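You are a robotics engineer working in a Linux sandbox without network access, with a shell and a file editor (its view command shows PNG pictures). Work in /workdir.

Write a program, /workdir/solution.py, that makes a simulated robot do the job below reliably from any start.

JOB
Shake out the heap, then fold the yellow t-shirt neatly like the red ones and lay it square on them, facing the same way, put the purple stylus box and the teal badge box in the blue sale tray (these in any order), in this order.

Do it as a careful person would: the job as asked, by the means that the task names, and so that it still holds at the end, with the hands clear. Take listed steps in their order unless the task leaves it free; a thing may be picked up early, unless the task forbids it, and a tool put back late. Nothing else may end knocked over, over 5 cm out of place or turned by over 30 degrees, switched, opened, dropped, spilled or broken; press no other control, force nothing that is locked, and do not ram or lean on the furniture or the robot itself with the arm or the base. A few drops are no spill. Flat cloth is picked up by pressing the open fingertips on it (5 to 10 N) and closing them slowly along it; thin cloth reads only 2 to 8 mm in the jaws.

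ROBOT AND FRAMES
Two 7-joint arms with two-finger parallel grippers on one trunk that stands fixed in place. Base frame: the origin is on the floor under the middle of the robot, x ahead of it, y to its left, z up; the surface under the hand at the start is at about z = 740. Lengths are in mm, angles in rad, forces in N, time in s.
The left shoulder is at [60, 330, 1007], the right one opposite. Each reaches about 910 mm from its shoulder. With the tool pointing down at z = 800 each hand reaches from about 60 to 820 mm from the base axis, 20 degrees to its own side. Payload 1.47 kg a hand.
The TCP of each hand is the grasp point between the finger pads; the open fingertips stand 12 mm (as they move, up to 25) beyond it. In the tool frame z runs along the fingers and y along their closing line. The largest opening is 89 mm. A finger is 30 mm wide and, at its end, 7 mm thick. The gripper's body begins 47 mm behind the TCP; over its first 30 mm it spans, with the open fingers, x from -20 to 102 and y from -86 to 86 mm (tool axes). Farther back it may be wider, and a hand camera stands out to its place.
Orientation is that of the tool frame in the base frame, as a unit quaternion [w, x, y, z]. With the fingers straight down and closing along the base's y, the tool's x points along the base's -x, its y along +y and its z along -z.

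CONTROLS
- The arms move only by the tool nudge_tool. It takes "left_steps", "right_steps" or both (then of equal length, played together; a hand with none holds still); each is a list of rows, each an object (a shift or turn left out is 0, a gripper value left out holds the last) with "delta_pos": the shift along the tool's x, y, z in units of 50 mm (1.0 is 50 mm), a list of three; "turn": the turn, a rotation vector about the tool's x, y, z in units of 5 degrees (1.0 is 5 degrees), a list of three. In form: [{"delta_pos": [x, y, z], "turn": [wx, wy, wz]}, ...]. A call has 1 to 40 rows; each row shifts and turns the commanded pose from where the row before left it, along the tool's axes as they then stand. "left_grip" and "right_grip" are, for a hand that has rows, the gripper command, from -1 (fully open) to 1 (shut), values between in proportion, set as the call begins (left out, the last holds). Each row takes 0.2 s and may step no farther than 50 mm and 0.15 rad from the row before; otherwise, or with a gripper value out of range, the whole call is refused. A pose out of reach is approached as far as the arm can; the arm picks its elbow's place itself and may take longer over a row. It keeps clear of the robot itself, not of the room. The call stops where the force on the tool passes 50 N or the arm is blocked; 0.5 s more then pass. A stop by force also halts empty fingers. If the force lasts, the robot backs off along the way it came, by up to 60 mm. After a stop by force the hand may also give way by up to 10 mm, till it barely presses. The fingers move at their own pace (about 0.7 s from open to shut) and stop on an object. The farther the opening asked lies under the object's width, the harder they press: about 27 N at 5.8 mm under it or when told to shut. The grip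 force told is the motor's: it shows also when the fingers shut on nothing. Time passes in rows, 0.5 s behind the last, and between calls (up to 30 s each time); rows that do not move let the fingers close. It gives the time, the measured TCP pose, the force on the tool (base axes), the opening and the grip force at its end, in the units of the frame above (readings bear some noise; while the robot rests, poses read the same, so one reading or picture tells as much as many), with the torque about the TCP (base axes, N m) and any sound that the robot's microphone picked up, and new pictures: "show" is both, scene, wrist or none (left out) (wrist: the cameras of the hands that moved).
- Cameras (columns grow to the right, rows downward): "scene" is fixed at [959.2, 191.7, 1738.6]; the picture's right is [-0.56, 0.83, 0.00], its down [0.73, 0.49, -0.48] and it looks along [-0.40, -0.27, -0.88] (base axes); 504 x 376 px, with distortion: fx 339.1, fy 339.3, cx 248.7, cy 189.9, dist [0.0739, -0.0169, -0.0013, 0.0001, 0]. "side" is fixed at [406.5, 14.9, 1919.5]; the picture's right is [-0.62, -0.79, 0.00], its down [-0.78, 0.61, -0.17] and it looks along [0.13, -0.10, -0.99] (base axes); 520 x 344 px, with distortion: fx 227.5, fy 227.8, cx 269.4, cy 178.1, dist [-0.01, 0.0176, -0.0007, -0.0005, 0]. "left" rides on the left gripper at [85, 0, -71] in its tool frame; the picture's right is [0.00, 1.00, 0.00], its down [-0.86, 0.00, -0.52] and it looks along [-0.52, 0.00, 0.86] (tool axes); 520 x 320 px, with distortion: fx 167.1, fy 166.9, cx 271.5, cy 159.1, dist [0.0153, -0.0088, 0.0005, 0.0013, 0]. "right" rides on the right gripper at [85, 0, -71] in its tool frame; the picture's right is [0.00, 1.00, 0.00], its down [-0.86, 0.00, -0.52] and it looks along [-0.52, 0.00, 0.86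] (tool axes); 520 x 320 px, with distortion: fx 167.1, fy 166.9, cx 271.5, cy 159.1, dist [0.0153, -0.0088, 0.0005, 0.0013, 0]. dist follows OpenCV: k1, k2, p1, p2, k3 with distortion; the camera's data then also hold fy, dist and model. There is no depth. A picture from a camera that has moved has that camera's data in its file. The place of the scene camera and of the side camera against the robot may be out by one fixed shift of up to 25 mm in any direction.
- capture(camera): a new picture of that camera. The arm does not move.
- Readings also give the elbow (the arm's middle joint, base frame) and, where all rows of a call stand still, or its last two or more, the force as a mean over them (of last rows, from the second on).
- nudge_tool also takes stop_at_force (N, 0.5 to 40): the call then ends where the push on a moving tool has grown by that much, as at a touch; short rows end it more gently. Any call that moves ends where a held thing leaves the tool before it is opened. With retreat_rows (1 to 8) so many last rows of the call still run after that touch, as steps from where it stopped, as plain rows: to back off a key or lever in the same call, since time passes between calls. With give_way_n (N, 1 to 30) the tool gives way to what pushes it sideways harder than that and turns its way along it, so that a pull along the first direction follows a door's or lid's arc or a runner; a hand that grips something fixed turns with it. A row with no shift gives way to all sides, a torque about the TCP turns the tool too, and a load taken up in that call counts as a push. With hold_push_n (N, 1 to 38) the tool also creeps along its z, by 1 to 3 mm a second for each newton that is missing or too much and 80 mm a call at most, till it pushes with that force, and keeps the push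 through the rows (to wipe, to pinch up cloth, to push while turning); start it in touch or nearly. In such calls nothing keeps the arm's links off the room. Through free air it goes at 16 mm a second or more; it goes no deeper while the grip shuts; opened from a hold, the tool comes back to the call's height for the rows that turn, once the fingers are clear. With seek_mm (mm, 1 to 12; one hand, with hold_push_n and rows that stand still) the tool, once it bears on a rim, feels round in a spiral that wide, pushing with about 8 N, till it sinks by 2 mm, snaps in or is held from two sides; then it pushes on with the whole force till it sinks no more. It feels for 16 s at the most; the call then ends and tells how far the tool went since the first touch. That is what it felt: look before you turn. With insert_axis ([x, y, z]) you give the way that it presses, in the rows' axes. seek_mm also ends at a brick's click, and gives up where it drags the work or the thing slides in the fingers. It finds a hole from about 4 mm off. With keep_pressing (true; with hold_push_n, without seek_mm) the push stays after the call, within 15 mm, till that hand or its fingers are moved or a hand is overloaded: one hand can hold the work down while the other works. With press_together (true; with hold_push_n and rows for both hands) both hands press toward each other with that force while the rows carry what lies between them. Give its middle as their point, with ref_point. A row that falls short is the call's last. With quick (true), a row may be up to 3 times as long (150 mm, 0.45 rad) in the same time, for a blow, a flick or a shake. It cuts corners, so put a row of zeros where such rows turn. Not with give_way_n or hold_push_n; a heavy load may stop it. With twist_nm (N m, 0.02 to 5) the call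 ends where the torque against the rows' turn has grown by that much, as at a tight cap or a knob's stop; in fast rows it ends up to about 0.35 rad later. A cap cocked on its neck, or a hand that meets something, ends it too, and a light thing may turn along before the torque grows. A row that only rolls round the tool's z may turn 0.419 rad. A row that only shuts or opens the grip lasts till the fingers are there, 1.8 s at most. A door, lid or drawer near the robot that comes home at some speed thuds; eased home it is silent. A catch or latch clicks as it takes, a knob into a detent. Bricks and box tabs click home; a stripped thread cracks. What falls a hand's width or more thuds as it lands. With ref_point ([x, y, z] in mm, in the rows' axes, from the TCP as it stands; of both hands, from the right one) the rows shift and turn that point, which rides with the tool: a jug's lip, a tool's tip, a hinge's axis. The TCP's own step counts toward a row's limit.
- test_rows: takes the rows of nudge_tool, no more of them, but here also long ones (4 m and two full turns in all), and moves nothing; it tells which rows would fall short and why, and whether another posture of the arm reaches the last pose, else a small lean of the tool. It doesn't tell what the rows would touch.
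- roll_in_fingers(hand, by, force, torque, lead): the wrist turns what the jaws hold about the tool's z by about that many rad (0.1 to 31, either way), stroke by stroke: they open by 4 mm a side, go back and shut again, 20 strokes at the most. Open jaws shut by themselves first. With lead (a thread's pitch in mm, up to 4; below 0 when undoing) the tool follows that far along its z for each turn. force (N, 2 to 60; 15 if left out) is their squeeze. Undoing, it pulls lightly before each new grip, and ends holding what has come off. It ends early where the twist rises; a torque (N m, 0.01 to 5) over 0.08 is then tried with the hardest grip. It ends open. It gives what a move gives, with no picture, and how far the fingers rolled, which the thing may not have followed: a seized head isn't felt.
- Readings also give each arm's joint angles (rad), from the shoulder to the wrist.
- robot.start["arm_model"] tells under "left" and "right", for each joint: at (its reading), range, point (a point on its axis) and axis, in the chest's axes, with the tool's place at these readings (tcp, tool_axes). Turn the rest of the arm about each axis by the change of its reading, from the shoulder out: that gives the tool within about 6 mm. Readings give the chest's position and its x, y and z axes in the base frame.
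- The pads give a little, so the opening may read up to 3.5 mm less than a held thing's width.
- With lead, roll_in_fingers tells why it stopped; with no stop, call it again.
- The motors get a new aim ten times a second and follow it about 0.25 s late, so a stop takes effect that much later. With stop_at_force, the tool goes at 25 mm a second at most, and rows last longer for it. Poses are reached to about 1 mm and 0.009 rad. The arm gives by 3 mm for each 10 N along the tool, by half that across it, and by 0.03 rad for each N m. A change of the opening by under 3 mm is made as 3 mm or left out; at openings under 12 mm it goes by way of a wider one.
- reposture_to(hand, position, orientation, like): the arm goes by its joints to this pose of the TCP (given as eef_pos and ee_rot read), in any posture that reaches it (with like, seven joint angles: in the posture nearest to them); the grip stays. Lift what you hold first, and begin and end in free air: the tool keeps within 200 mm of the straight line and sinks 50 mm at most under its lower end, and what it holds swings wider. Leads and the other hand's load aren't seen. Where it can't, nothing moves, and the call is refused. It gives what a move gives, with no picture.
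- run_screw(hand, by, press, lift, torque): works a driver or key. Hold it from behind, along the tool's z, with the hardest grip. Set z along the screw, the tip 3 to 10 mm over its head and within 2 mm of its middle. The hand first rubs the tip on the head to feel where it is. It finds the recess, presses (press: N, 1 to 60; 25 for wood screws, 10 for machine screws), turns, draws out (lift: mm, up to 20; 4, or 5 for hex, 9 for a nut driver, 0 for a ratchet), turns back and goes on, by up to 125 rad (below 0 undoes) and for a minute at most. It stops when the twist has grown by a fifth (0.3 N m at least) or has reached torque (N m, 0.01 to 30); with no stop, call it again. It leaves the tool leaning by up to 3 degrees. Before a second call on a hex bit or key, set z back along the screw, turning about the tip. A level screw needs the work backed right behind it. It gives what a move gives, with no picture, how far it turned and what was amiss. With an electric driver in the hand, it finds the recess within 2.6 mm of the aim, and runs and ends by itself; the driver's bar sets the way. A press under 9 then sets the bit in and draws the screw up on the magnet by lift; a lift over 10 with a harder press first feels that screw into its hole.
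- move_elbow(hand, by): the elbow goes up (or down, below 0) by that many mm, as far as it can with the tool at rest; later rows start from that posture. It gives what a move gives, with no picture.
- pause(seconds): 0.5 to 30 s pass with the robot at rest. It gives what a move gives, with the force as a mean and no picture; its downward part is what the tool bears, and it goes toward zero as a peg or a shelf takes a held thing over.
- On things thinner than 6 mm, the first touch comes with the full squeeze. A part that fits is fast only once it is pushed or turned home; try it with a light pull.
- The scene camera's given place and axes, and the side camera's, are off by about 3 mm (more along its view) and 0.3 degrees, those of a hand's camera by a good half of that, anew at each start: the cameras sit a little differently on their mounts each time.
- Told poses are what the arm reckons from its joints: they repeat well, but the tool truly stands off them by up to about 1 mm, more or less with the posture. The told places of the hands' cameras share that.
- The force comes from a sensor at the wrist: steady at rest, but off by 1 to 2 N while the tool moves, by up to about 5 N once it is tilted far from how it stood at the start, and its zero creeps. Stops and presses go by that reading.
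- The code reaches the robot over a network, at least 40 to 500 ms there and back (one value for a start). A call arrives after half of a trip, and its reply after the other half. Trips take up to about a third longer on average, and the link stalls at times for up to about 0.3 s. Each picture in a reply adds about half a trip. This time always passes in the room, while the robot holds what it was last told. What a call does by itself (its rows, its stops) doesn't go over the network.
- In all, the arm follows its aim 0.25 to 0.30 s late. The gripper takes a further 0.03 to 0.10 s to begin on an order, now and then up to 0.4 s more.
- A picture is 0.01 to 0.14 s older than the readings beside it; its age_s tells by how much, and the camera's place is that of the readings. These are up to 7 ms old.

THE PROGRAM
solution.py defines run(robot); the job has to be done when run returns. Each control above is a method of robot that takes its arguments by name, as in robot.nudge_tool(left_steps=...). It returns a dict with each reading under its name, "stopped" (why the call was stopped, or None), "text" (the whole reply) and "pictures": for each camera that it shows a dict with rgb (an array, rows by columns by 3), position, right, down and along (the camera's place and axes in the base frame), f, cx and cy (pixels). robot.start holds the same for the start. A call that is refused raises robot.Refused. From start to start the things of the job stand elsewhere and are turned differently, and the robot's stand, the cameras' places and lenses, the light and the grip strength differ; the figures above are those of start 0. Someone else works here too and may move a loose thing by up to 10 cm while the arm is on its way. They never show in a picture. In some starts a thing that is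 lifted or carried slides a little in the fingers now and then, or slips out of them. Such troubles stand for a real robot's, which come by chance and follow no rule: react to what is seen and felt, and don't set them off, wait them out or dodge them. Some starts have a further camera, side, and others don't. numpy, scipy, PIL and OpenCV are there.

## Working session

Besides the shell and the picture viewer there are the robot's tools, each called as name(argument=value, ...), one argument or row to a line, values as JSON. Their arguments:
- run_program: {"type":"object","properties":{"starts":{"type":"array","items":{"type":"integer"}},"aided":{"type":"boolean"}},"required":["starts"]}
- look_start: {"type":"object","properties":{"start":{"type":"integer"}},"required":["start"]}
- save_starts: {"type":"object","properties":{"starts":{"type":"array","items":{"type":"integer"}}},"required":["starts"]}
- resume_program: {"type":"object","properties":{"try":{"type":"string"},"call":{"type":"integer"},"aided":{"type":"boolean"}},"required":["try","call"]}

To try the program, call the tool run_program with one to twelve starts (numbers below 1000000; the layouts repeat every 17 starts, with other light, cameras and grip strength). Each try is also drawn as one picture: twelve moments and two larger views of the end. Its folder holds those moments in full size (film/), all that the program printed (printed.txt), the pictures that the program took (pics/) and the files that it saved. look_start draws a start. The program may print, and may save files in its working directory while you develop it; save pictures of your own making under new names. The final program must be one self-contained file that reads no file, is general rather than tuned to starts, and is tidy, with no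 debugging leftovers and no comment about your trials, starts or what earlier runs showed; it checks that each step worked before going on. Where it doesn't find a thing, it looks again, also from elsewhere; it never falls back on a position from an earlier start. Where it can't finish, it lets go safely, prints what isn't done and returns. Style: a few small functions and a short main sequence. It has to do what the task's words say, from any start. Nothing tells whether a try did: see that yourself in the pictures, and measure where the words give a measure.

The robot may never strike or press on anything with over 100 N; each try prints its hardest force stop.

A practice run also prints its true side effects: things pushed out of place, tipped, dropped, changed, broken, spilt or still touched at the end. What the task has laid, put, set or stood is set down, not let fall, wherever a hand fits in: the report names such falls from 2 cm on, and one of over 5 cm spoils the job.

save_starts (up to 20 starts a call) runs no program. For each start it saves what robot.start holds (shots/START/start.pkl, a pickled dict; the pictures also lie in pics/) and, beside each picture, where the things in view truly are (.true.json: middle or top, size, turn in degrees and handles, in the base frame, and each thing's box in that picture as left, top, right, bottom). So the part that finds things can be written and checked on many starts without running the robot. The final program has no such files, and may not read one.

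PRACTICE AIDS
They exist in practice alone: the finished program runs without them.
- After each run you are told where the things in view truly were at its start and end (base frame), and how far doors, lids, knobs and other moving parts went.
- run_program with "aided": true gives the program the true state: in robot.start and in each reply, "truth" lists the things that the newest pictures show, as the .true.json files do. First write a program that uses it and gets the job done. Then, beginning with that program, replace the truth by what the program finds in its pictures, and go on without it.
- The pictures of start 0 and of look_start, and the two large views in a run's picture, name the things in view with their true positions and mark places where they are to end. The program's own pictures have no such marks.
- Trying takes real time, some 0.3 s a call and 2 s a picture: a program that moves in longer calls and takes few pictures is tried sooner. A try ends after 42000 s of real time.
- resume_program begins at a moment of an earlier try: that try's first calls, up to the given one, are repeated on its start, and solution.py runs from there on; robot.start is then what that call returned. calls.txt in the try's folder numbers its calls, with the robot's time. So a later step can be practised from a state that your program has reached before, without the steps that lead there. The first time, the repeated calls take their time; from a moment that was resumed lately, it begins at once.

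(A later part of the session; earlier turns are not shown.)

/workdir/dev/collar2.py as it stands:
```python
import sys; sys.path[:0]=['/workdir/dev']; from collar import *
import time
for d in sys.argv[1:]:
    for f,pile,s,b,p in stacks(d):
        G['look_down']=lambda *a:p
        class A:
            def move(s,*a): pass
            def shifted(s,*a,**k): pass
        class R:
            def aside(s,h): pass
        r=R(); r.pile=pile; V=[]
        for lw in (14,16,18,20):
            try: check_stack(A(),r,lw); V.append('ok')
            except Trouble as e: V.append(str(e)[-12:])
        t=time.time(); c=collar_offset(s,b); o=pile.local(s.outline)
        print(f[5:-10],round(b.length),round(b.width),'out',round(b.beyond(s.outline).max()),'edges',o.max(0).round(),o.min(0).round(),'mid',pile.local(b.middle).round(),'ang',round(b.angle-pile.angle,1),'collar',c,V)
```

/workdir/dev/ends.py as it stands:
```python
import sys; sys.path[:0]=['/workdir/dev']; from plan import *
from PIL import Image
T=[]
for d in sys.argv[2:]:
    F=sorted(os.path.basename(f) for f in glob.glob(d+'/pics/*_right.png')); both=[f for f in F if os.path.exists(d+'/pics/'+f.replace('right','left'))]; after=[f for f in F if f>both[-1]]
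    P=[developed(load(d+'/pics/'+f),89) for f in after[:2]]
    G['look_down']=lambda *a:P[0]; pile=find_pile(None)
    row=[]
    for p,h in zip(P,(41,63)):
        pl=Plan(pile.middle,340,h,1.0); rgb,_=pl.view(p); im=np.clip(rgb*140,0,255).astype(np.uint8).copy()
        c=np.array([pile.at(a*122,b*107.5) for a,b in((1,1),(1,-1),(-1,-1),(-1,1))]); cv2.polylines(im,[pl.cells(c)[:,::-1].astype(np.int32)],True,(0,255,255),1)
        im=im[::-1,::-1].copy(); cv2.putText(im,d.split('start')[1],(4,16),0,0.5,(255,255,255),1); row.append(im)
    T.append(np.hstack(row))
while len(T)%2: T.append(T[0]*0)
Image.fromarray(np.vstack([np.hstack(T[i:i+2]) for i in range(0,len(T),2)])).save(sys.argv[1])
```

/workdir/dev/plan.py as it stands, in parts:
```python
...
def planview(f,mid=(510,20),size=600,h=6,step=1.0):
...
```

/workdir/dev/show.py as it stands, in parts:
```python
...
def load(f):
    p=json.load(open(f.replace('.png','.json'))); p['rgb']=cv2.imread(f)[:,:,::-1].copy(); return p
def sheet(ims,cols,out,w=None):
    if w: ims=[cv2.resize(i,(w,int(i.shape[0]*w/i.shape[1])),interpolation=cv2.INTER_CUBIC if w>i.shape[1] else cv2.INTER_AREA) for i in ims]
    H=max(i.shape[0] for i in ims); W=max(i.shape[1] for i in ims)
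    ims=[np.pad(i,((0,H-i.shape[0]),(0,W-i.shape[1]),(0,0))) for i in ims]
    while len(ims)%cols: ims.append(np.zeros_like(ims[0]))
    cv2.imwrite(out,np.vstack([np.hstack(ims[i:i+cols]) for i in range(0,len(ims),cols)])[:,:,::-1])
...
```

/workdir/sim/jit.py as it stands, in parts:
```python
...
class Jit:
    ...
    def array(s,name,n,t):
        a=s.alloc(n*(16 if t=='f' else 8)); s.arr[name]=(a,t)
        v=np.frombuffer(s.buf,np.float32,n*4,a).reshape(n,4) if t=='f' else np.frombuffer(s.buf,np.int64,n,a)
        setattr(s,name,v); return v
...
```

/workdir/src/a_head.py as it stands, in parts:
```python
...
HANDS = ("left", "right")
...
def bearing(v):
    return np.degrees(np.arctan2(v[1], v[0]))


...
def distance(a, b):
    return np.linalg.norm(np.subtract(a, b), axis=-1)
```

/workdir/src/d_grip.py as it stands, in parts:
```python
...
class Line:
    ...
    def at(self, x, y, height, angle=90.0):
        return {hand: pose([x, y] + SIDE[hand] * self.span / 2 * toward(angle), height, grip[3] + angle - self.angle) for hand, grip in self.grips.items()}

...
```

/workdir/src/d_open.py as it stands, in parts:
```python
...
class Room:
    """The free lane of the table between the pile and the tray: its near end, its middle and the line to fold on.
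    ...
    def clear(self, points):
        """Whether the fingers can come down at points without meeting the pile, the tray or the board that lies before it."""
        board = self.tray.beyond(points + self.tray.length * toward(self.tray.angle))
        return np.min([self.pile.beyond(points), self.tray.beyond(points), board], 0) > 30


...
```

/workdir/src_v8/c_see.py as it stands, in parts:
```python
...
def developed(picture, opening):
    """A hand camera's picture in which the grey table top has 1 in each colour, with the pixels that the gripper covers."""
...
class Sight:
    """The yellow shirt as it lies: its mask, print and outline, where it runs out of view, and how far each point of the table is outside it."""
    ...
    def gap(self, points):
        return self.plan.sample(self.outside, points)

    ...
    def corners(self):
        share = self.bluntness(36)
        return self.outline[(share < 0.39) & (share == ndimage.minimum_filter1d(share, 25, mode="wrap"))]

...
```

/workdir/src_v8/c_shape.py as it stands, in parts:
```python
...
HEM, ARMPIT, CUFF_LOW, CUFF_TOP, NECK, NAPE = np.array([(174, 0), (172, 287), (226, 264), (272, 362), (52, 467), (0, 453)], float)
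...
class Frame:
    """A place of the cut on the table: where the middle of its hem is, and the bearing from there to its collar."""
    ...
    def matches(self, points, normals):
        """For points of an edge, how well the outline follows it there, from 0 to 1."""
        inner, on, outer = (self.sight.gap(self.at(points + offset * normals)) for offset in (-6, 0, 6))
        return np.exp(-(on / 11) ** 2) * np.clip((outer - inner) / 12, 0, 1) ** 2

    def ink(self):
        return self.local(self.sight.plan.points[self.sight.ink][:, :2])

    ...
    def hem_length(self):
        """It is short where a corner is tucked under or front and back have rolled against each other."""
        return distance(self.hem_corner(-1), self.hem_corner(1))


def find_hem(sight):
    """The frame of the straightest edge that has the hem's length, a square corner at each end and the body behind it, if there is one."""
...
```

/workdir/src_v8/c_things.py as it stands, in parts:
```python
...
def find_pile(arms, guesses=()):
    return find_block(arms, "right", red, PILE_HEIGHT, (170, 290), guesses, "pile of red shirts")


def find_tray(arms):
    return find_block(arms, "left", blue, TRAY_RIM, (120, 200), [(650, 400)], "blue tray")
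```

View /workdir/view/a.png

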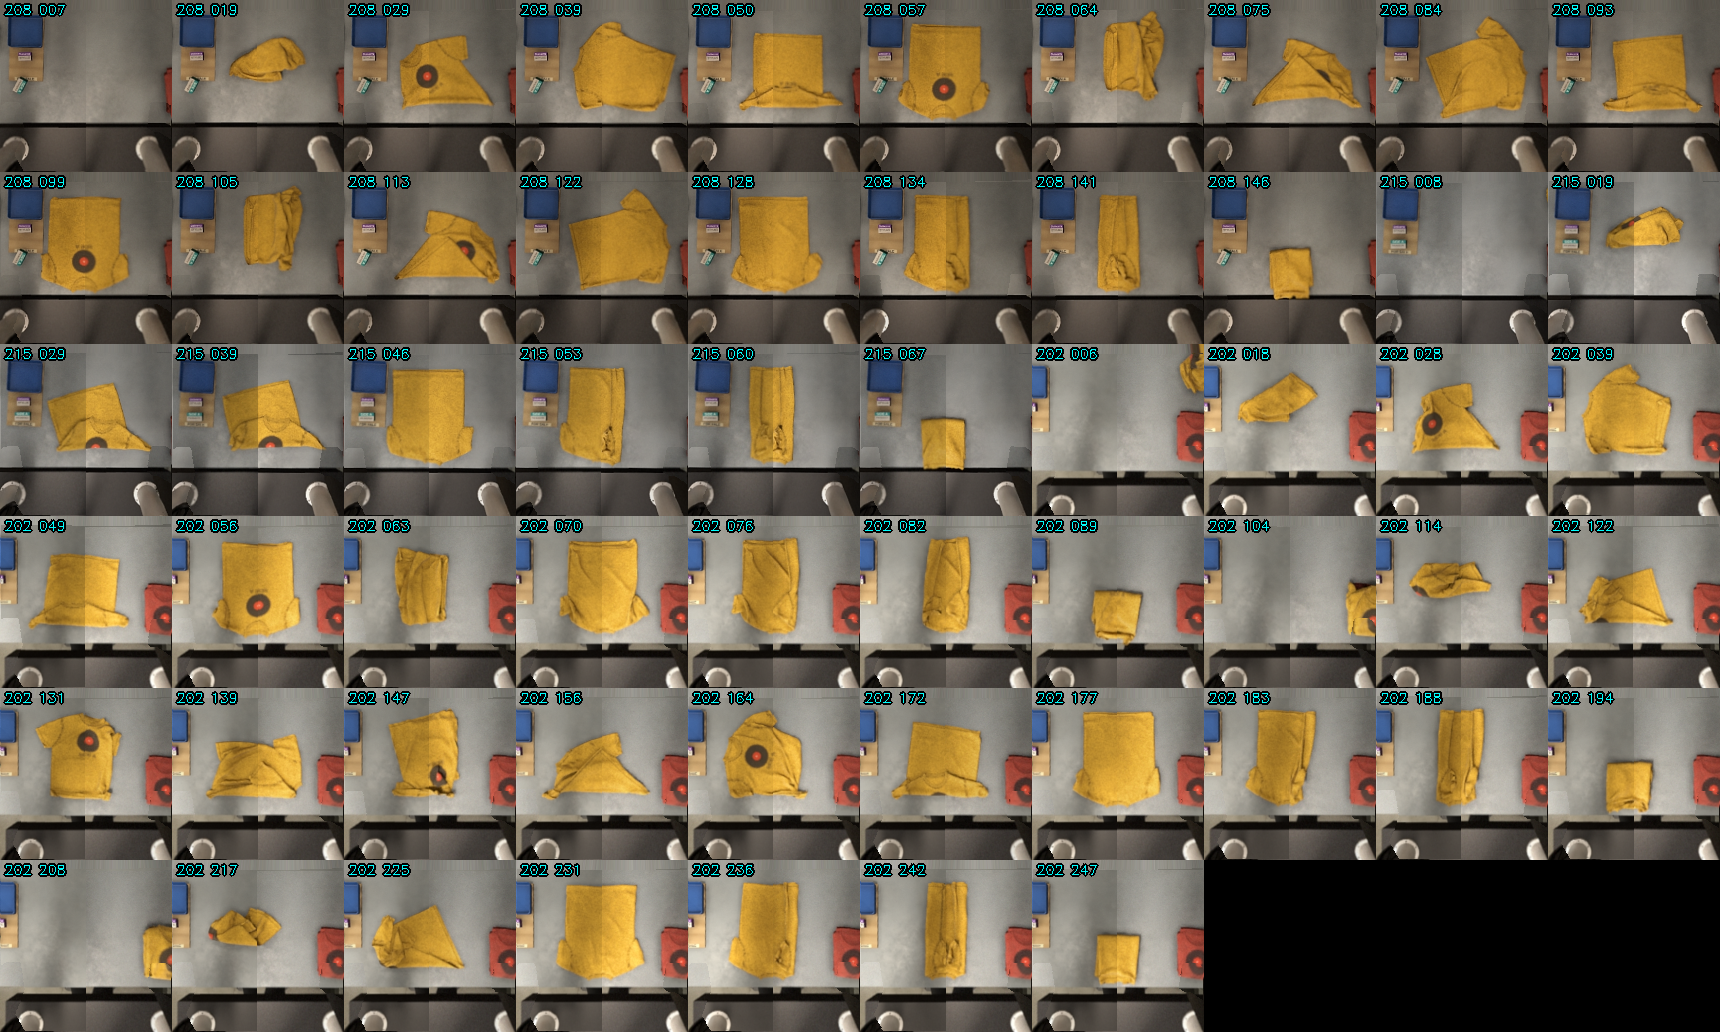

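```bash
cd /workdir; cat > /tmp/h.py <<'E'
import sys; sys.path[:0]=['/workdir/dev']; from plan import *
T=[]
for d,n in (('runs/022_start208',64),('runs/022_start208',105),('runs/021_start204',75),('runs/022_start202',147)):
    P=[developed(load(f'{d}/pics/{n:03d}_{h}.png'),89) for h in HANDS]; s=Sight(P,[560,-150],1400,4); h=find_hem(s)
    C=s.corners(); print(d,n,h and (h.origin.round(),round(h.angle),round(h.hem_length())),C.tolist(),len(s.hidden))
    im=np.ascontiguousarray(planview(f'{d}/pics/{n:03d}_left.png',(530,-30),580,step=1.4)); N=im.shape[0]; o=np.array([530,-30])-290
    for c in C: cv2.circle(im,tuple(int(x) for x in (N-1-(c-o)/1.4)[::-1]),4,(255,0,0),-1)
    T.append(im)
    for a, b in itertools.permutations(C, 2):
        half = distance(a, b) / 2
        if -50 < half - HEM[0] < 15:
            frame, edge = Frame(s, (a + b) / 2, bearing(b - a) + 90), np.linspace([-0.85 * half, 0], [0.85 * half, 0], 30)
            beside, within = (np.array([[(side * u, v) for v in range(20, 140, 15)] for side in (-1, 1)]) for u in (half + 28, half - 55))
            bulge = np.clip(-np.median(s.gap(frame.at(edge))), -6, 16)
            q=(frame.matches(edge - [0, bulge], np.array([0, -1])).mean(),(s.gap(frame.at(within)) < 0).mean(1).min(),(s.gap(frame.at(beside)) > 0).mean())
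            u, v = frame.ink().T
            if q[0]>0.3: print('   ',a,b,round(2*half),np.round(q,2),((v < 180) | (np.abs(u) > 130) & (v < 260)).sum())
sheet(T,4,'/workdir/view/a.png')
p=developed(load(sorted(glob.glob('runs/022_start208/pics/*_left.png'))[1]),89); G['look_down']=lambda *a:p; t=find_tray(None)
p=developed(load(sorted(glob.glob('runs/022_start208/pics/*_right.png'))[2]),89); r=Room(find_pile(None),t); print(r.line,r.lane,r.clear([np.array([300,170.]),np.array([480,175.]),np.array([480,160.]),np.array([680,175.]),np.array([340,-400.])]))
E
python3 /tmp/h.py
```

```text
runs/022_start208 64 None [[338.0, -212.0], [742.0, -198.0], [350.0, 22.0], [304.0, -156.0]] 0
runs/022_start208 105 None [[316.0, -172.0], [700.0, -232.0], [730.0, -202.0], [342.0, 32.0], [314.0, -132.0]] 0
runs/021_start204 75 (array([513.,   0.]), 270, 336) [[300.0, -196.0], [718.0, -234.0], [736.0, -188.0], [680.0, 0.0], [346.0, 0.0]] 0
    [680.   0.] [346.   0.] 334 [0.96 1.   1.  ] 0
runs/022_start202 147 (array([727., 109.]), 194, 311) [[332.0, -54.0], [426.0, -86.0], [764.0, -42.0], [690.0, 260.0], [398.0, 222.0], [356.0, 244.0]] 0
    [426. -86.] [764. -42.] 341 [0.61 1.   0.56] 1369
    [764. -42.] [690. 260.] 311 [0.88 1.   1.  ] 0
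    [690. 260.] [398. 222.] 294 [0.43 0.88 0.5 ] 902
    [356. 244.] [332. -54.] 299 [0.51 1.   1.  ] 1369
-14.565909615905127 -102.66801457127525 [ True False  True False False]
```

View /workdir/view/a.png

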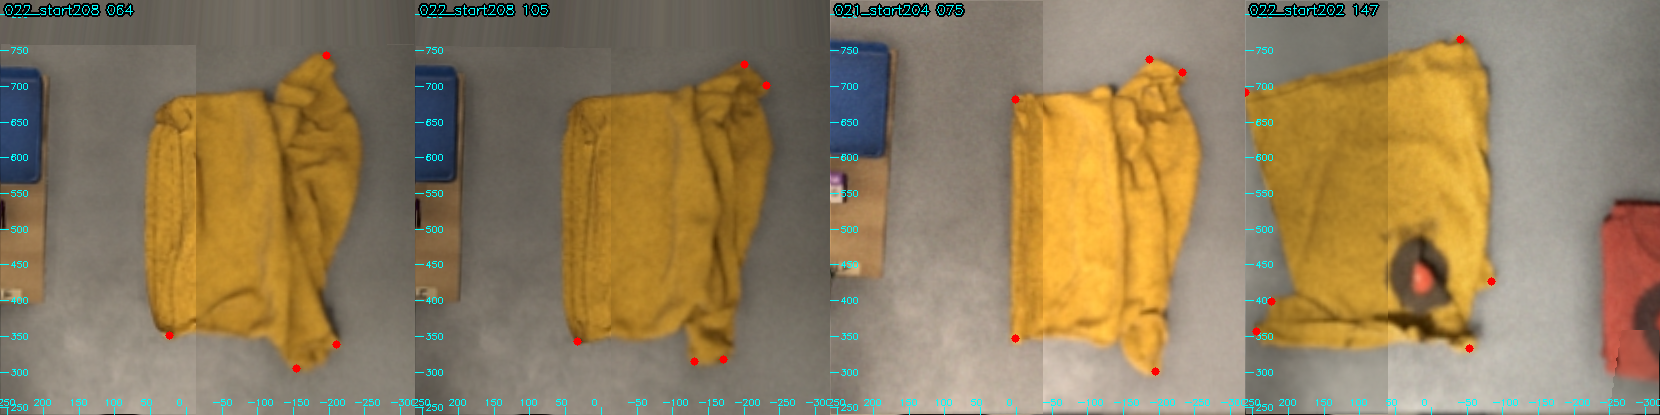

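```bash
cd /workdir; cat src/?_*.py | diff - solution.py && python3 -c "import solution" && cp solution.py dev/solution_v9.py && cp -r src src_v9; python3 dev/collar2.py runs/022_start208
```

```text
022_start208/pics/155 227 212 out 7 edges [122. 111.] [-114. -106.] mid [2. 2.] ang -0.5 collar 8 ['ok', 'ok', 'ok', 'ok']
```

run_program(
  starts=[203,209,212,214,216,217,218,221,223,224,228,230],
  aided=false,
)

```text
start 203: the program ran to its end; ended at 782 s after 244 calls; force stops 0; side effects: none; picture: runs/023_start203/film.png
truly, at the start (base frame, mm): yellow t-shirt middle [750.0, -332.0, 775.0], its own corners (two of the hem, then the upper outer ends) [[672.0, -350.0, 742.0], [740.0, -311.0, 741.0], [794.0, -422.0, 741.0], [672.0, -278.0, 743.0]], the middle of its top edge [854.0, -356.0, 742.0], 18% lying open; purple stylus box middle [552.0, 472.0, 761.0], turned -99.0 degrees; sale tray top [669.0, 448.0, 753.0], turned -102.0 degrees; teal badge box middle [475.0, 581.0, 762.0], turned 6.0 degrees; sale board middle [591.0, 464.0, 744.0], turned -102.0 degrees; folded red t-shirt middle [402.0, -331.0, 771.0], turned -81.0 degrees; blue sale tray middle [669.0, 448.0, 763.0], turned -102.0 degrees; folded red t-shirt middle [416.0, -331.0, 750.0], turned -84.0 degrees
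truly, at the end (base frame, mm): yellow t-shirt middle [395.0, -330.0, 795.0], its own corners (two of the hem, then the upper outer ends) [[505.0, -244.0, 789.0], [518.0, -362.0, 793.0], [422.0, -381.0, 792.0], [423.0, -280.0, 790.0]], the middle of its top edge [514.0, -316.0, 787.0], 27% lying open; purple stylus box middle [664.0, 422.0, 765.0], turned -12.0 degrees; sale tray top [670.0, 448.0, 753.0], turned -102.0 degrees; teal badge box middle [677.0, 480.0, 767.0], turned -12.0 degrees; sale board middle [591.0, 464.0, 744.0], turned -102.0 degrees; blue sale tray middle [670.0, 448.0, 763.0], turned -102.0 degrees; folded red t-shirt middle [402.0, -331.0, 771.0], turned -81.0 degrees; folded red t-shirt middle [416.0, -331.0, 750.0], turned -84.0 degrees; green shorts middle [664.0, 714.0, 773.0], its own corners (two of the hem, then the upper outer ends) [[654.0, 668.0, 741.0], [784.0, 677.0, 741.0], [783.0, 782.0, 746.0], [634.0, 807.0, 742.0]], the middle of its top edge [740.0, 734.0, 741.0], 18% lying open
truly, parts that move: furnace filter door turns from 0 (shut) to 95 (open) degrees: -0 at the start, -0 to -0 on the way, -0 at the end

start 209: the program ran to its end; ended at 290 s after 101 calls; force stops 0; side effects: none; picture: runs/023_start209/film.png
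truly, at the start (base frame, mm): yellow t-shirt middle [710.0, -351.0, 775.0], its own corners (two of the hem, then the upper outer ends) [[632.0, -331.0, 742.0], [710.0, -328.0, 741.0], [708.0, -451.0, 741.0], [665.0, -268.0, 743.0]], the middle of its top edge [792.0, -419.0, 742.0], 18% lying open; purple stylus box middle [551.0, 422.0, 761.0], turned -81.0 degrees; sale tray top [670.0, 434.0, 753.0], turned -84.0 degrees; teal badge box middle [410.0, 482.0, 761.0], turned -168.0 degrees; sale board middle [591.0, 426.0, 744.0], turned -84.0 degrees; blue sale tray middle [670.0, 434.0, 763.0], turned -84.0 degrees
truly, at the end (base frame, mm): yellow t-shirt middle [396.0, -362.0, 795.0], its own corners (two of the hem, then the upper outer ends) [[495.0, -244.0, 747.0], [494.0, -428.0, 789.0], [392.0, -394.0, 799.0], [462.0, -380.0, 792.0]], the middle of its top edge [523.0, -364.0, 773.0], 29% lying open; purple stylus box middle [678.0, 402.0, 765.0], turned 6.0 degrees; sale tray top [670.0, 434.0, 753.0], turned -84.0 degrees; teal badge box middle [675.0, 468.0, 767.0], turned -174.0 degrees; sale board middle [591.0, 426.0, 744.0], turned -84.0 degrees; blue sale tray middle [670.0, 434.0, 763.0], turned -84.0 degrees; folded red t-shirt middle [393.0, -370.0, 771.0], turned -91.0 degrees; folded red t-shirt middle [402.0, -379.0, 750.0], turned -94.0 degrees; green shorts middle [664.0, 664.0, 773.0], its own corners (two of the hem, then the upper outer ends) [[654.0, 618.0, 741.0], [784.0, 627.0, 741.0], [783.0, 732.0, 746.0], [634.0, 757.0, 742.0]], the middle of its top edge [740.0, 684.0, 741.0], 18% lying open
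truly, parts that move: furnace filter door turns from 0 (shut) to 95 (open) degrees: -0 at the start, -0 to -0 on the way, -0 at the end

start 212: the program ran to its end; ended at 865 s after 270 calls; force stops 0; side effects: none; picture: runs/023_start212/film.png
truly, at the start (base frame, mm): yellow t-shirt middle [753.0, -395.0, 775.0], its own corners (two of the hem, then the upper outer ends) [[675.0, -373.0, 742.0], [753.0, -372.0, 741.0], [748.0, -495.0, 741.0], [709.0, -311.0, 743.0]], the middle of its top edge [832.0, -466.0, 742.0], 17% lying open; purple stylus box middle [600.0, 398.0, 761.0], turned -94.0 degrees; sale tray top [719.0, 384.0, 753.0], turned -97.0 degrees; teal badge box middle [460.0, 459.0, 759.0], turned -9.0 degrees; sale board middle [640.0, 393.0, 744.0], turned -97.0 degrees; blue sale tray middle [719.0, 384.0, 763.0], turned -97.0 degrees; folded red t-shirt middle [449.0, -447.0, 771.0], turned -88.0 degrees; folded red t-shirt middle [458.0, -454.0, 750.0], turned -91.0 degrees
truly, at the end (base frame, mm): yellow t-shirt middle [448.0, -445.0, 795.0], its own corners (two of the hem, then the upper outer ends) [[564.0, -376.0, 787.0], [562.0, -505.0, 789.0], [475.0, -449.0, 787.0], [453.0, -397.0, 810.0]], the middle of its top edge [566.0, -442.0, 782.0], 28% lying open; purple stylus box middle [715.0, 359.0, 765.0], turned -7.0 degrees; sale tray top [719.0, 384.0, 753.0], turned -97.0 degrees; teal badge box middle [727.0, 417.0, 767.0], turned -7.0 degrees; sale board middle [640.0, 393.0, 744.0], turned -97.0 degrees; blue sale tray middle [719.0, 384.0, 763.0], turned -97.0 degrees; folded red t-shirt middle [449.0, -447.0, 771.0], turned -88.0 degrees; folded red t-shirt middle [458.0, -454.0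, 750.0], turned -91.0 degrees; green shorts middle [714.0, 614.0, 773.0], its own corners (two of the hem, then the upper outer ends) [[704.0, 568.0, 741.0], [834.0, 577.0, 741.0], [833.0, 682.0, 746.0], [684.0, 707.0, 742.0]], the middle of its top edge [790.0, 634.0, 741.0], 18% lying open
truly, parts that move: furnace filter door turns from 0 (shut) to 95 (open) degrees: -0 at the start, -0 to -0 on the way, -0 at the end

start 214: the program ran to its end; ended at 1438 s after 422 calls; force stops 0; side effects: none; picture: runs/023_start214/film.png
truly, at the start (base frame, mm): yellow t-shirt middle [725.0, -372.0, 775.0], its own corners (two of the hem, then the upper outer ends) [[649.0, -399.0, 742.0], [712.0, -353.0, 741.0], [779.0, -457.0, 741.0], [641.0, -328.0, 743.0]], the middle of its top edge [831.0, -384.0, 742.0], 17% lying open; purple stylus box middle [565.0, 405.0, 761.0], turned -87.0 degrees; sale tray top [685.0, 405.0, 753.0], turned -90.0 degrees; teal badge box middle [307.0, 344.0, 754.0], turned 70.0 degrees; folded red t-shirt middle [402.0, -364.0, 771.0], turned -90.0 degrees; folded red t-shirt middle [411.0, -373.0, 750.0], turned -93.0 degrees
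truly, at the end (base frame, mm): yellow t-shirt middle [404.0, -361.0, 795.0], its own corners (two of the hem, then the upper outer ends) [[499.0, -298.0, 784.0], [509.0, -447.0, 786.0], [421.0, -388.0, 788.0], [437.0, -321.0, 797.0]], the middle of its top edge [528.0, -360.0, 773.0], 28% lying open; purple stylus box middle [688.0, 375.0, 765.0], turned 0.0 degrees; sale tray top [685.0, 405.0, 753.0], turned -90.0 degrees; teal badge box middle [683.0, 441.0, 767.0], turned 1.0 degrees; sale board middle [605.0, 405.0, 744.0], turned -90.0 degrees; blue sale tray middle [685.0, 405.0, 763.0], turned -90.0 degrees; folded red t-shirt middle [402.0, -364.0, 771.0], turned -90.0 degrees; folded red t-shirt middle [411.0, -373.0, 750.0], turned -93.0 degrees; green shorts middle [664.0, 664.0, 773.0], its own corners (two of the hem, then the upper outer ends) [[654.0, 618.0, 741.0], [784.0, 627.0, 741.0], [783.0, 732.0, 746.0], [634.0, 757.0, 742.0]], the middle of its top edge [740.0, 684.0, 741.0], 18% lying open

start 216: the program ran to its end; ended at 512 s after 157 calls; force stops 0; side effects: none; picture: runs/023_start216/film.png
truly, at the start (base frame, mm): yellow t-shirt middle [729.0, -388.0, 775.0], its own corners (two of the hem, then the upper outer ends) [[657.0, -352.0, 742.0], [734.0, -366.0, 741.0], [705.0, -485.0, 741.0], [703.0, -297.0, 743.0]], the middle of its top edge [793.0, -473.0, 742.0], 17% lying open; purple stylus box middle [568.0, 374.0, 761.0], turned -92.0 degrees; sale tray top [687.0, 364.0, 753.0], turned -95.0 degrees; teal badge box middle [451.0, 381.0, 763.0], turned 163.0 degrees; folded red t-shirt middle [407.0, -409.0, 771.0], turned -87.0 degrees; sale board middle [607.0, 371.0, 744.0], turned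 -95.0 degrees; folded red t-shirt middle [419.0, -415.0, 750.0], turned -89.0 degrees; blue sale tray middle [687.0, 364.0, 763.0], turned -95.0 degrees
truly, at the end (base frame, mm): yellow t-shirt middle [415.0, -414.0, 796.0], its own corners (two of the hem, then the upper outer ends) [[516.0, -343.0, 798.0], [526.0, -459.0, 793.0], [448.0, -473.0, 800.0], [465.0, -375.0, 804.0]], the middle of its top edge [527.0, -401.0, 783.0], 27% lying open; purple stylus box middle [685.0, 341.0, 765.0], turned -5.0 degrees; sale tray top [688.0, 364.0, 753.0], turned -95.0 degrees; teal badge box middle [693.0, 401.0, 767.0], turned 174.0 degrees; sale board middle [607.0, 371.0, 744.0], turned -95.0 degrees; blue sale tray middle [688.0, 364.0, 763.0], turned -95.0 degrees; folded red t-shirt middle [407.0, -409.0, 771.0], turned -87.0 degrees; folded red t-shirt middle [419.0, -415.0, 750.0], turned -89.0 degrees; green shorts middle [664.0, 614.0, 773.0], its own corners (two of the hem, then the upper outer ends) [[654.0, 568.0, 741.0], [784.0, 577.0, 741.0], [783.0, 682.0, 746.0], [634.0, 707.0, 742.0]], the middle of its top edge [740.0, 634.0, 741.0], 18% lying open

start 217: the program ran to its end; ended at 194 s after 71 calls; force stops 0; side effects: none; picture: runs/023_start217/film.png
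truly, at the start (base frame, mm): yellow t-shirt middle [783.0, -328.0, 775.0], its own corners (two of the hem, then the upper outer ends) [[711.0, -291.0, 742.0], [788.0, -306.0, 741.0], [758.0, -425.0, 741.0], [758.0, -237.0, 743.0]], the middle of its top edge [846.0, -414.0, 742.0], 17% lying open; purple stylus box middle [614.0, 472.0, 761.0], turned -88.0 degrees; sale tray top [734.0, 469.0, 753.0], turned -91.0 degrees; teal badge box middle [492.0, 491.0, 763.0], turned -16.0 degrees; folded red t-shirt middle [455.0, -318.0, 771.0], turned -86.0 degrees; folded red t-shirt middle [468.0, -322.0, 750.0], turned -88.0 degrees
truly, at the end (base frame, mm): yellow t-shirt middle [441.0, -321.0, 795.0], its own corners (two of the hem, then the upper outer ends) [[545.0, -276.0, 805.0], [559.0, -368.0, 795.0], [441.0, -384.0, 796.0], [459.0, -307.0, 794.0]], the middle of its top edge [561.0, -306.0, 796.0], 27% lying open; purple stylus box middle [734.0, 441.0, 765.0], turned -2.0 degrees; sale tray top [735.0, 469.0, 753.0], turned -91.0 degrees; teal badge box middle [745.0, 502.0, 767.0], turned -2.0 degrees; sale board middle [654.0, 471.0, 744.0], turned -91.0 degrees; blue sale tray middle [735.0, 469.0, 763.0], turned -91.0 degrees; folded red t-shirt middle [455.0, -318.0, 771.0], turned -86.0 degrees; folded red t-shirt middle [468.0, -322.0, 750.0], turned -88.0 degrees; green shorts middle [714.0, 714.0, 773.0], its own corners (two of the hem, then the upper outer ends) [[704.0, 668.0, 741.0], [834.0, 677.0, 741.0], [833.0, 782.0, 746.0], [684.0, 807.0, 742.0]], the middle of its top edge [790.0, 734.0, 741.0], 18% lying open

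start 218: the program ran to its end; ended at 568 s after 183 calls; force stops 0; side effects: none; picture: runs/023_start218/film.png
truly, at the start (base frame, mm): yellow t-shirt middle [775.0, -324.0, 775.0], its own corners (two of the hem, then the upper outer ends) [[700.0, -293.0, 742.0], [778.0, -302.0, 741.0], [756.0, -423.0, 741.0], [743.0, -235.0, 743.0]], the middle of its top edge [844.0, -405.0, 742.0], 17% lying open; purple stylus box middle [611.0, 453.0, 761.0], turned -81.0 degrees; sale tray top [730.0, 466.0, 753.0], turned -84.0 degrees; teal badge box middle [525.0, 542.0, 761.0], turned -69.0 degrees; sale board middle [651.0, 458.0, 744.0], turned -84.0 degrees; folded red t-shirt middle [452.0, -320.0, 771.0], turned -87.0 degrees; blue sale tray middle [730.0, 466.0, 763.0], turned -84.0 degrees; folded red t-shirt middle [462.0, -325.0, 750.0], turned -90.0 degrees
truly, at the end (base frame, mm): yellow t-shirt middle [451.0, -323.0, 796.0], its own corners (two of the hem, then the upper outer ends) [[563.0, -275.0, 786.0], [561.0, -400.0, 785.0], [457.0, -398.0, 796.0], [486.0, -302.0, 790.0]], the middle of its top edge [567.0, -302.0, 787.0], 27% lying open; purple stylus box middle [734.0, 437.0, 765.0], turned 6.0 degrees; sale tray top [731.0, 466.0, 753.0], turned -84.0 degrees; teal badge box middle [721.0, 499.0, 767.0], turned -174.0 degrees; sale board middle [651.0, 458.0, 744.0], turned -84.0 degrees; blue sale tray middle [731.0, 466.0, 763.0], turned -84.0 degrees; folded red t-shirt middle [452.0, -320.0, 771.0], turned -87.0 degrees; folded red t-shirt middle [462.0, -325.0, 750.0], turned -90.0 degrees; green shorts middle [714.0, 714.0, 773.0], its own corners (two of the hem, then the upper outer ends) [[704.0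, 668.0, 741.0], [834.0, 677.0, 741.0], [833.0, 782.0, 746.0], [684.0, 807.0, 742.0]], the middle of its top edge [790.0, 734.0, 741.0], 18% lying open
truly, parts that move: furnace filter door turns from 0 (shut) to 95 (open) degrees: -0 at the start, -0 to -0 on the way, -0 at the end

start 221: the program ran to its end; ended at 555 s after 190 calls; force stops 0; side effects: none; picture: runs/023_start221/film.png
truly, at the start (base frame, mm): yellow t-shirt middle [711.0, -528.0, 775.0], its own corners (two of the hem, then the upper outer ends) [[631.0, -521.0, 742.0], [707.0, -505.0, 741.0], [724.0, -627.0, 741.0], [653.0, -453.0, 743.0]], the middle of its top edge [802.0, -584.0, 742.0], 17% lying open; purple stylus box middle [556.0, 262.0, 761.0], turned -91.0 degrees; sale tray top [676.0, 254.0, 753.0], turned -94.0 degrees; teal badge box middle [413.0, 279.0, 760.0], turned -23.0 degrees; sale board middle [596.0, 259.0, 744.0], turned -94.0 degrees; blue sale tray middle [676.0, 254.0, 763.0], turned -94.0 degrees
truly, at the end (base frame, mm): yellow t-shirt middle [402.0, -524.0, 796.0], its own corners (two of the hem, then the upper outer ends) [[537.0, -453.0, 782.0], [506.0, -586.0, 787.0], [408.0, -553.0, 810.0], [462.0, -489.0, 797.0]], the middle of its top edge [522.0, -548.0, 783.0], 27% lying open; purple stylus box middle [674.0, 228.0, 765.0], turned 176.0 degrees; sale tray top [677.0, 254.0, 753.0], turned -94.0 degrees; teal badge box middle [684.0, 289.0, 767.0], turned -4.0 degrees; sale board middle [596.0, 259.0, 744.0], turned -94.0 degrees; blue sale tray middle [677.0, 254.0, 763.0], turned -94.0 degrees; folded red t-shirt middle [406.0, -524.0, 771.0], turned -91.0 degrees; folded red t-shirt middle [415.0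, -533.0, 750.0], turned -94.0 degrees; green shorts middle [664.0, 514.0, 773.0], its own corners (two of the hem, then the upper outer ends) [[654.0, 468.0, 741.0], [784.0, 477.0, 741.0], [783.0, 582.0, 746.0], [634.0, 607.0, 742.0]], the middle of its top edge [740.0, 534.0, 741.0], 18% lying open

start 223: the program ran to its end; ended at 521 s after 181 calls; force stops 0; side effects: none; picture: runs/023_start223/film.png
truly, at the start (base frame, mm): yellow t-shirt middle [781.0, -376.0, 775.0], its own corners (two of the hem, then the upper outer ends) [[705.0, -348.0, 742.0], [783.0, -353.0, 741.0], [769.0, -475.0, 741.0], [744.0, -288.0, 743.0]], the middle of its top edge [855.0, -452.0, 742.0], 17% lying open; purple stylus box middle [603.0, 420.0, 761.0], turned -87.0 degrees; sale tray top [723.0, 420.0, 753.0], turned -90.0 degrees; teal badge box middle [523.0, 474.0, 763.0], turned -73.0 degrees; folded red t-shirt middle [462.0, -362.0, 771.0], turned -86.0 degrees; folded red t-shirt middle [475.0, -367.0, 750.0], turned -88.0 degrees
truly, at the end (base frame, mm): yellow t-shirt middle [452.0, -363.0, 795.0], its own corners (two of the hem, then the upper outer ends) [[576.0, -279.0, 790.0], [558.0, -432.0, 785.0], [475.0, -421.0, 791.0], [496.0, -325.0, 790.0]], the middle of its top edge [576.0, -353.0, 784.0], 28% lying open; purple stylus box middle [725.0, 394.0, 765.0], turned 0.0 degrees; sale tray top [723.0, 420.0, 753.0], turned -90.0 degrees; teal badge box middle [724.0, 457.0, 767.0], turned 0.0 degrees; sale board middle [643.0, 420.0, 744.0], turned -90.0 degrees; blue sale tray middle [723.0, 420.0, 763.0], turned -90.0 degrees; folded red t-shirt middle [462.0, -362.0, 771.0], turned -86.0 degrees; folded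 red t-shirt middle [475.0, -367.0, 750.0], turned -88.0 degrees; green shorts middle [714.0, 664.0, 773.0], its own corners (two of the hem, then the upper outer ends) [[704.0, 618.0, 741.0], [834.0, 627.0, 741.0], [833.0, 732.0, 746.0], [684.0, 757.0, 742.0]], the middle of its top edge [790.0, 684.0, 741.0], 18% lying open

start 224: the program ran to its end; ended at 273 s after 103 calls; force stops 0; side effects: none; picture: runs/023_start224/film.png
truly, at the start (base frame, mm): yellow t-shirt middle [673.0, -539.0, 775.0], its own corners (two of the hem, then the upper outer ends) [[593.0, -546.0, 742.0], [665.0, -517.0, 741.0], [704.0, -634.0, 741.0], [603.0, -475.0, 743.0]], the middle of its top edge [773.0, -577.0, 742.0], 17% lying open; purple stylus box middle [510.0, 259.0, 761.0], turned -81.0 degrees; sale tray top [629.0, 272.0, 753.0], turned -84.0 degrees; teal badge box middle [394.0, 303.0, 763.0], turned 65.0 degrees; sale board middle [550.0, 264.0, 744.0], turned -84.0 degrees; blue sale tray middle [629.0, 272.0, 763.0], turned -84.0 degrees; folded red t-shirt middle [357.0, -535.0, 771.0], turned -94.0 degrees
truly, at the end (base frame, mm): yellow t-shirt middle [353.0, -534.0, 795.0], its own corners (two of the hem, then the upper outer ends) [[459.0, -507.0, 803.0], [467.0, -621.0, 786.0], [392.0, -545.0, 786.0], [400.0, -467.0, 791.0]], the middle of its top edge [476.0, -538.0, 786.0], 27% lying open; purple stylus box middle [637.0, 247.0, 765.0], turned 5.0 degrees; sale tray top [630.0, 272.0, 753.0], turned -84.0 degrees; teal badge box middle [628.0, 308.0, 767.0], turned 6.0 degrees; sale board middle [550.0, 264.0, 744.0], turned -84.0 degrees; blue sale tray middle [630.0, 272.0, 763.0], turned -84.0 degrees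; folded red t-shirt middle [357.0, -535.0, 771.0], turned -94.0 degrees; folded red t-shirt middle [366.0, -548.0, 750.0], turned -97.0 degrees; green shorts middle [614.0, 514.0, 773.0], its own corners (two of the hem, then the upper outer ends) [[604.0, 468.0, 741.0], [734.0, 477.0, 741.0], [733.0, 582.0, 746.0], [584.0, 607.0, 742.0]], the middle of its top edge [690.0, 534.0, 741.0], 18% lying open
truly, parts that move: furnace filter door turns from 0 (shut) to 95 (open) degrees: -0 at the start, -0 to -0 on the way, -0 at the end

start 228: the program ran to its end; ended at 298 s after 108 calls; force stops 0; side effects: none; picture: runs/023_start228/film.png
truly, at the start (base frame, mm): yellow t-shirt middle [777.0, -361.0, 775.0], its own corners (two of the hem, then the upper outer ends) [[697.0, -354.0, 742.0], [773.0, -338.0, 741.0], [790.0, -460.0, 741.0], [719.0, -286.0, 743.0]], the middle of its top edge [868.0, -417.0, 742.0], 17% lying open; purple stylus box middle [601.0, 428.0, 761.0], turned -92.0 degrees; sale tray top [720.0, 419.0, 753.0], turned -95.0 degrees; teal badge box middle [513.0, 463.0, 763.0], turned 56.0 degrees; folded red t-shirt middle [461.0, -392.0, 771.0], turned -85.0 degrees
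truly, at the end (base frame, mm): yellow t-shirt middle [448.0, -388.0, 796.0], its own corners (two of the hem, then the upper outer ends) [[581.0, -330.0, 781.0], [562.0, -428.0, 789.0], [461.0, -441.0, 806.0], [502.0, -414.0, 793.0]], the middle of its top edge [561.0, -376.0, 791.0], 27% lying open; purple stylus box middle [717.0, 388.0, 765.0], turned -5.0 degrees; sale tray top [721.0, 419.0, 753.0], turned -95.0 degrees; teal badge box middle [724.0, 451.0, 767.0], turned -4.0 degrees; sale board middle [641.0, 425.0, 744.0], turned -95.0 degrees; blue sale tray middle [721.0, 419.0, 763.0], turned -95.0 degrees; folded red t-shirt middle [461.0, -392.0, 771.0], turned -85.0 degrees; folded red t-shirt middle [475.0, -396.0, 750.0], turned -88.0 degrees; green shorts middle [714.0, 664.0, 773.0], its own corners (two of the hem, then the upper outer ends) [[704.0, 618.0, 741.0], [834.0, 627.0, 741.0], [833.0, 732.0, 746.0], [684.0, 757.0, 742.0]], the middle of its top edge [790.0, 684.0, 741.0], 18% lying open
truly, parts that move: furnace filter door turns from 0 (shut) to 95 (open) degrees: -0 at the start, -0 to -0 on the way, -0 at the end

start 230: the program ran to its end; ended at 643 s after 201 calls; force stops 0; side effects: none; picture: runs/023_start230/film.png
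truly, at the start (base frame, mm): yellow t-shirt middle [721.0, -350.0, 775.0], its own corners (two of the hem, then the upper outer ends) [[643.0, -371.0, 742.0], [709.0, -330.0, 741.0], [768.0, -438.0, 741.0], [640.0, -300.0, 743.0]], the middle of its top edge [826.0, -369.0, 742.0], 18% lying open; purple stylus box middle [565.0, 405.0, 761.0], turned -87.0 degrees; sale tray top [685.0, 405.0, 753.0], turned -90.0 degrees; teal badge box middle [304.0, 332.0, 754.0], turned 134.0 degrees; folded red t-shirt middle [406.0, -388.0, 771.0], turned -87.0 degrees; folded red t-shirt middle [417.0, -393.0, 750.0], turned -89.0 degrees; sale board middle [605.0, 405.0, 744.0], turned -90.0 degrees; blue sale tray middle [685.0, 405.0, 763.0], turned -90.0 degrees
truly, at the end (base frame, mm): yellow t-shirt middle [403.0, -395.0, 795.0], its own corners (two of the hem, then the upper outer ends) [[506.0, -315.0, 789.0], [500.0, -437.0, 783.0], [463.0, -433.0, 794.0], [428.0, -358.0, 786.0]], the middle of its top edge [533.0, -388.0, 771.0], 28% lying open; purple stylus box middle [689.0, 376.0, 765.0], turned 0.0 degrees; sale tray top [686.0, 405.0, 753.0], turned -90.0 degrees; teal badge box middle [686.0, 442.0, 767.0], turned -180.0 degrees; sale board middle [605.0, 405.0, 744.0], turned -90.0 degrees; blue sale tray middle [686.0, 405.0, 763.0], turned -90.0 degrees; folded red t-shirt middle [406.0, -388.0, 771.0], turned -87.0 degrees; folded red t-shirt middle [417.0, -393.0, 750.0], turned -89.0 degrees; green shorts middle [664.0, 664.0, 773.0], its own corners (two of the hem, then the upper outer ends) [[654.0, 618.0, 741.0], [784.0, 627.0, 741.0], [783.0, 732.0, 746.0], [634.0, 757.0, 742.0]], the middle of its top edge [740.0, 684.0, 741.0],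 18% lying open
truly, parts that move: furnace filter door turns from 0 (shut) to 95 (open) degrees: -0 at the start, -0 to -0 on the way, -0 at the end
```

```bash
cd /workdir; diff solution.py dev/solution_v9.py && echo "solution = v9"; for d in runs/023*; do echo "$d: $(cat $d/printed.txt)"; done; python3 dev/collar2.py runs/023*; python3 dev/ends.py /tmp/ends23a.png runs/023_start{203,209,212,214,216,217}; python3 dev/ends.py /tmp/ends23b.png runs/023_start{218,221,223,224,228,230}
```

```text
solution = v9
runs/023_start203: 
runs/023_start209: 
runs/023_start212: 
runs/023_start214: 
runs/023_start216: 
runs/023_start217: 
runs/023_start218: 
runs/023_start221: 
runs/023_start223: 
runs/023_start224: 
runs/023_start228: 
runs/023_start230: 
023_start203/pics/269 226 201 out 10 edges [118. 115.] [-118.  -99.] mid [-3.  5.] ang 0.1 collar 8 ['ok', 'ok', 'ok', 'ok']
023_start209/pics/108 232 213 out 10 edges [131. 120.] [-111. -101.] mid [6. 8.] ang 2.1 collar 6 ['ok', 'ok', 'ok', 'ok']
023_start212/pics/068 228 220 out 7 edges [123. 118.] [-113. -114.] mid [ 3. -0.] ang 1.3 collar 18 [' on the pile', ' on the pile', 'ok', 'ok']
023_start212/pics/197 221 202 out 21 edges [128. 118.] [-110.  -99.] mid [1. 5.] ang 4.4 collar 8 [' on the pile', ' on the pile', ' on the pile', ' on the pile']
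023_start212/pics/295 224 206 out 12 edges [122. 109.] [-116. -107.] mid [-1. -1.] ang 0.9 collar 2 ['ok', 'ok', 'ok', 'ok']
023_start214/pics/177 226 202 out 12 edges [126. 113.] [-112. -101.] mid [1. 5.] ang -1.2 collar 32 ['n the middle', 'n the middle', 'n the middle', 'n the middle']
023_start214/pics/279 234 242 out 13 edges [138. 136.] [-104. -129.] mid [15.  5.] ang 0.4 collar 24 [' on the pile', ' on the pile', ' on the pile', ' on the pile']
023_start214/pics/457 231 210 out 6 edges [124. 112.] [-116. -106.] mid [3. 3.] ang 1.2 collar 0 ['ok', 'ok', 'ok', 'ok']
023_start216/pics/101 236 232 out 10 edges [128. 130.] [-119. -116.] mid [0. 5.] ang 1.2 collar 16 [' on the pile', ' on the pile', ' on the pile', ' on the pile']
023_start216/pics/173 223 202 out 8 edges [126. 106.] [-109. -108.] mid [ 5. -4.] ang 1.2 collar 2 ['ok', 'ok', 'ok', 'ok']
023_start217/pics/067 226 201 out 7 edges [115. 108.] [-123. -103.] mid [-8.  1.] ang 2.8 collar 4 ['ok', 'ok', 'ok', 'ok']
023_start218/pics/131 218 202 out 11 edges [119. 106.] [-113. -104.] mid [-1.  1.] ang 0.1 collar 2 [' on the pile', ' on the pile', ' on the pile', ' on the pile']
023_start218/pics/201 222 202 out 8 edges [119. 104.] [-116. -109.] mid [-1.  1.] ang -2.6 collar 18 ['ok', 'ok', 'ok', 'ok']
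023_start221/pics/208 229 198 out 10 edges [125. 103.] [-122. -102.] mid [0. 1.] ang -0.5 collar 20 ['ok', 'ok', 'ok', 'ok']
023_start223/pics/082 230 215 out 8 edges [123. 123.] [-115. -104.] mid [1. 7.] ang 3.4 collar 8 [' on the pile', 'ok', 'ok', 'ok']
023_start223/pics/189 231 204 out 9 edges [120. 106.] [-128. -110.] mid [-6.  0.] ang -2.1 collar 6 ['ok', 'ok', 'ok', 'ok']
023_start224/pics/099 227 195 out 10 edges [120. 100.] [-116. -110.] mid [-1.  1.] ang -3.4 collar 16 ['ok', 'ok', 'ok', 'ok']
023_start228/pics/114 225 207 out 13 edges [117. 113.] [-126. -103.] mid [-9.  5.] ang -0.8 collar 10 ['ok', 'ok', 'ok', 'ok']
023_start230/pics/068 231 206 out 9 edges [126. 106.] [-121. -105.] mid [1. 1.] ang -1.3 collar 22 ['n the middle', 'ok', 'ok', 'ok']
023_start230/pics/213 236 201 out 9 edges [127. 105.] [-120. -104.] mid [0. 1.] ang 0.3 collar 14 ['ok', 'ok', 'ok', 'ok']
```

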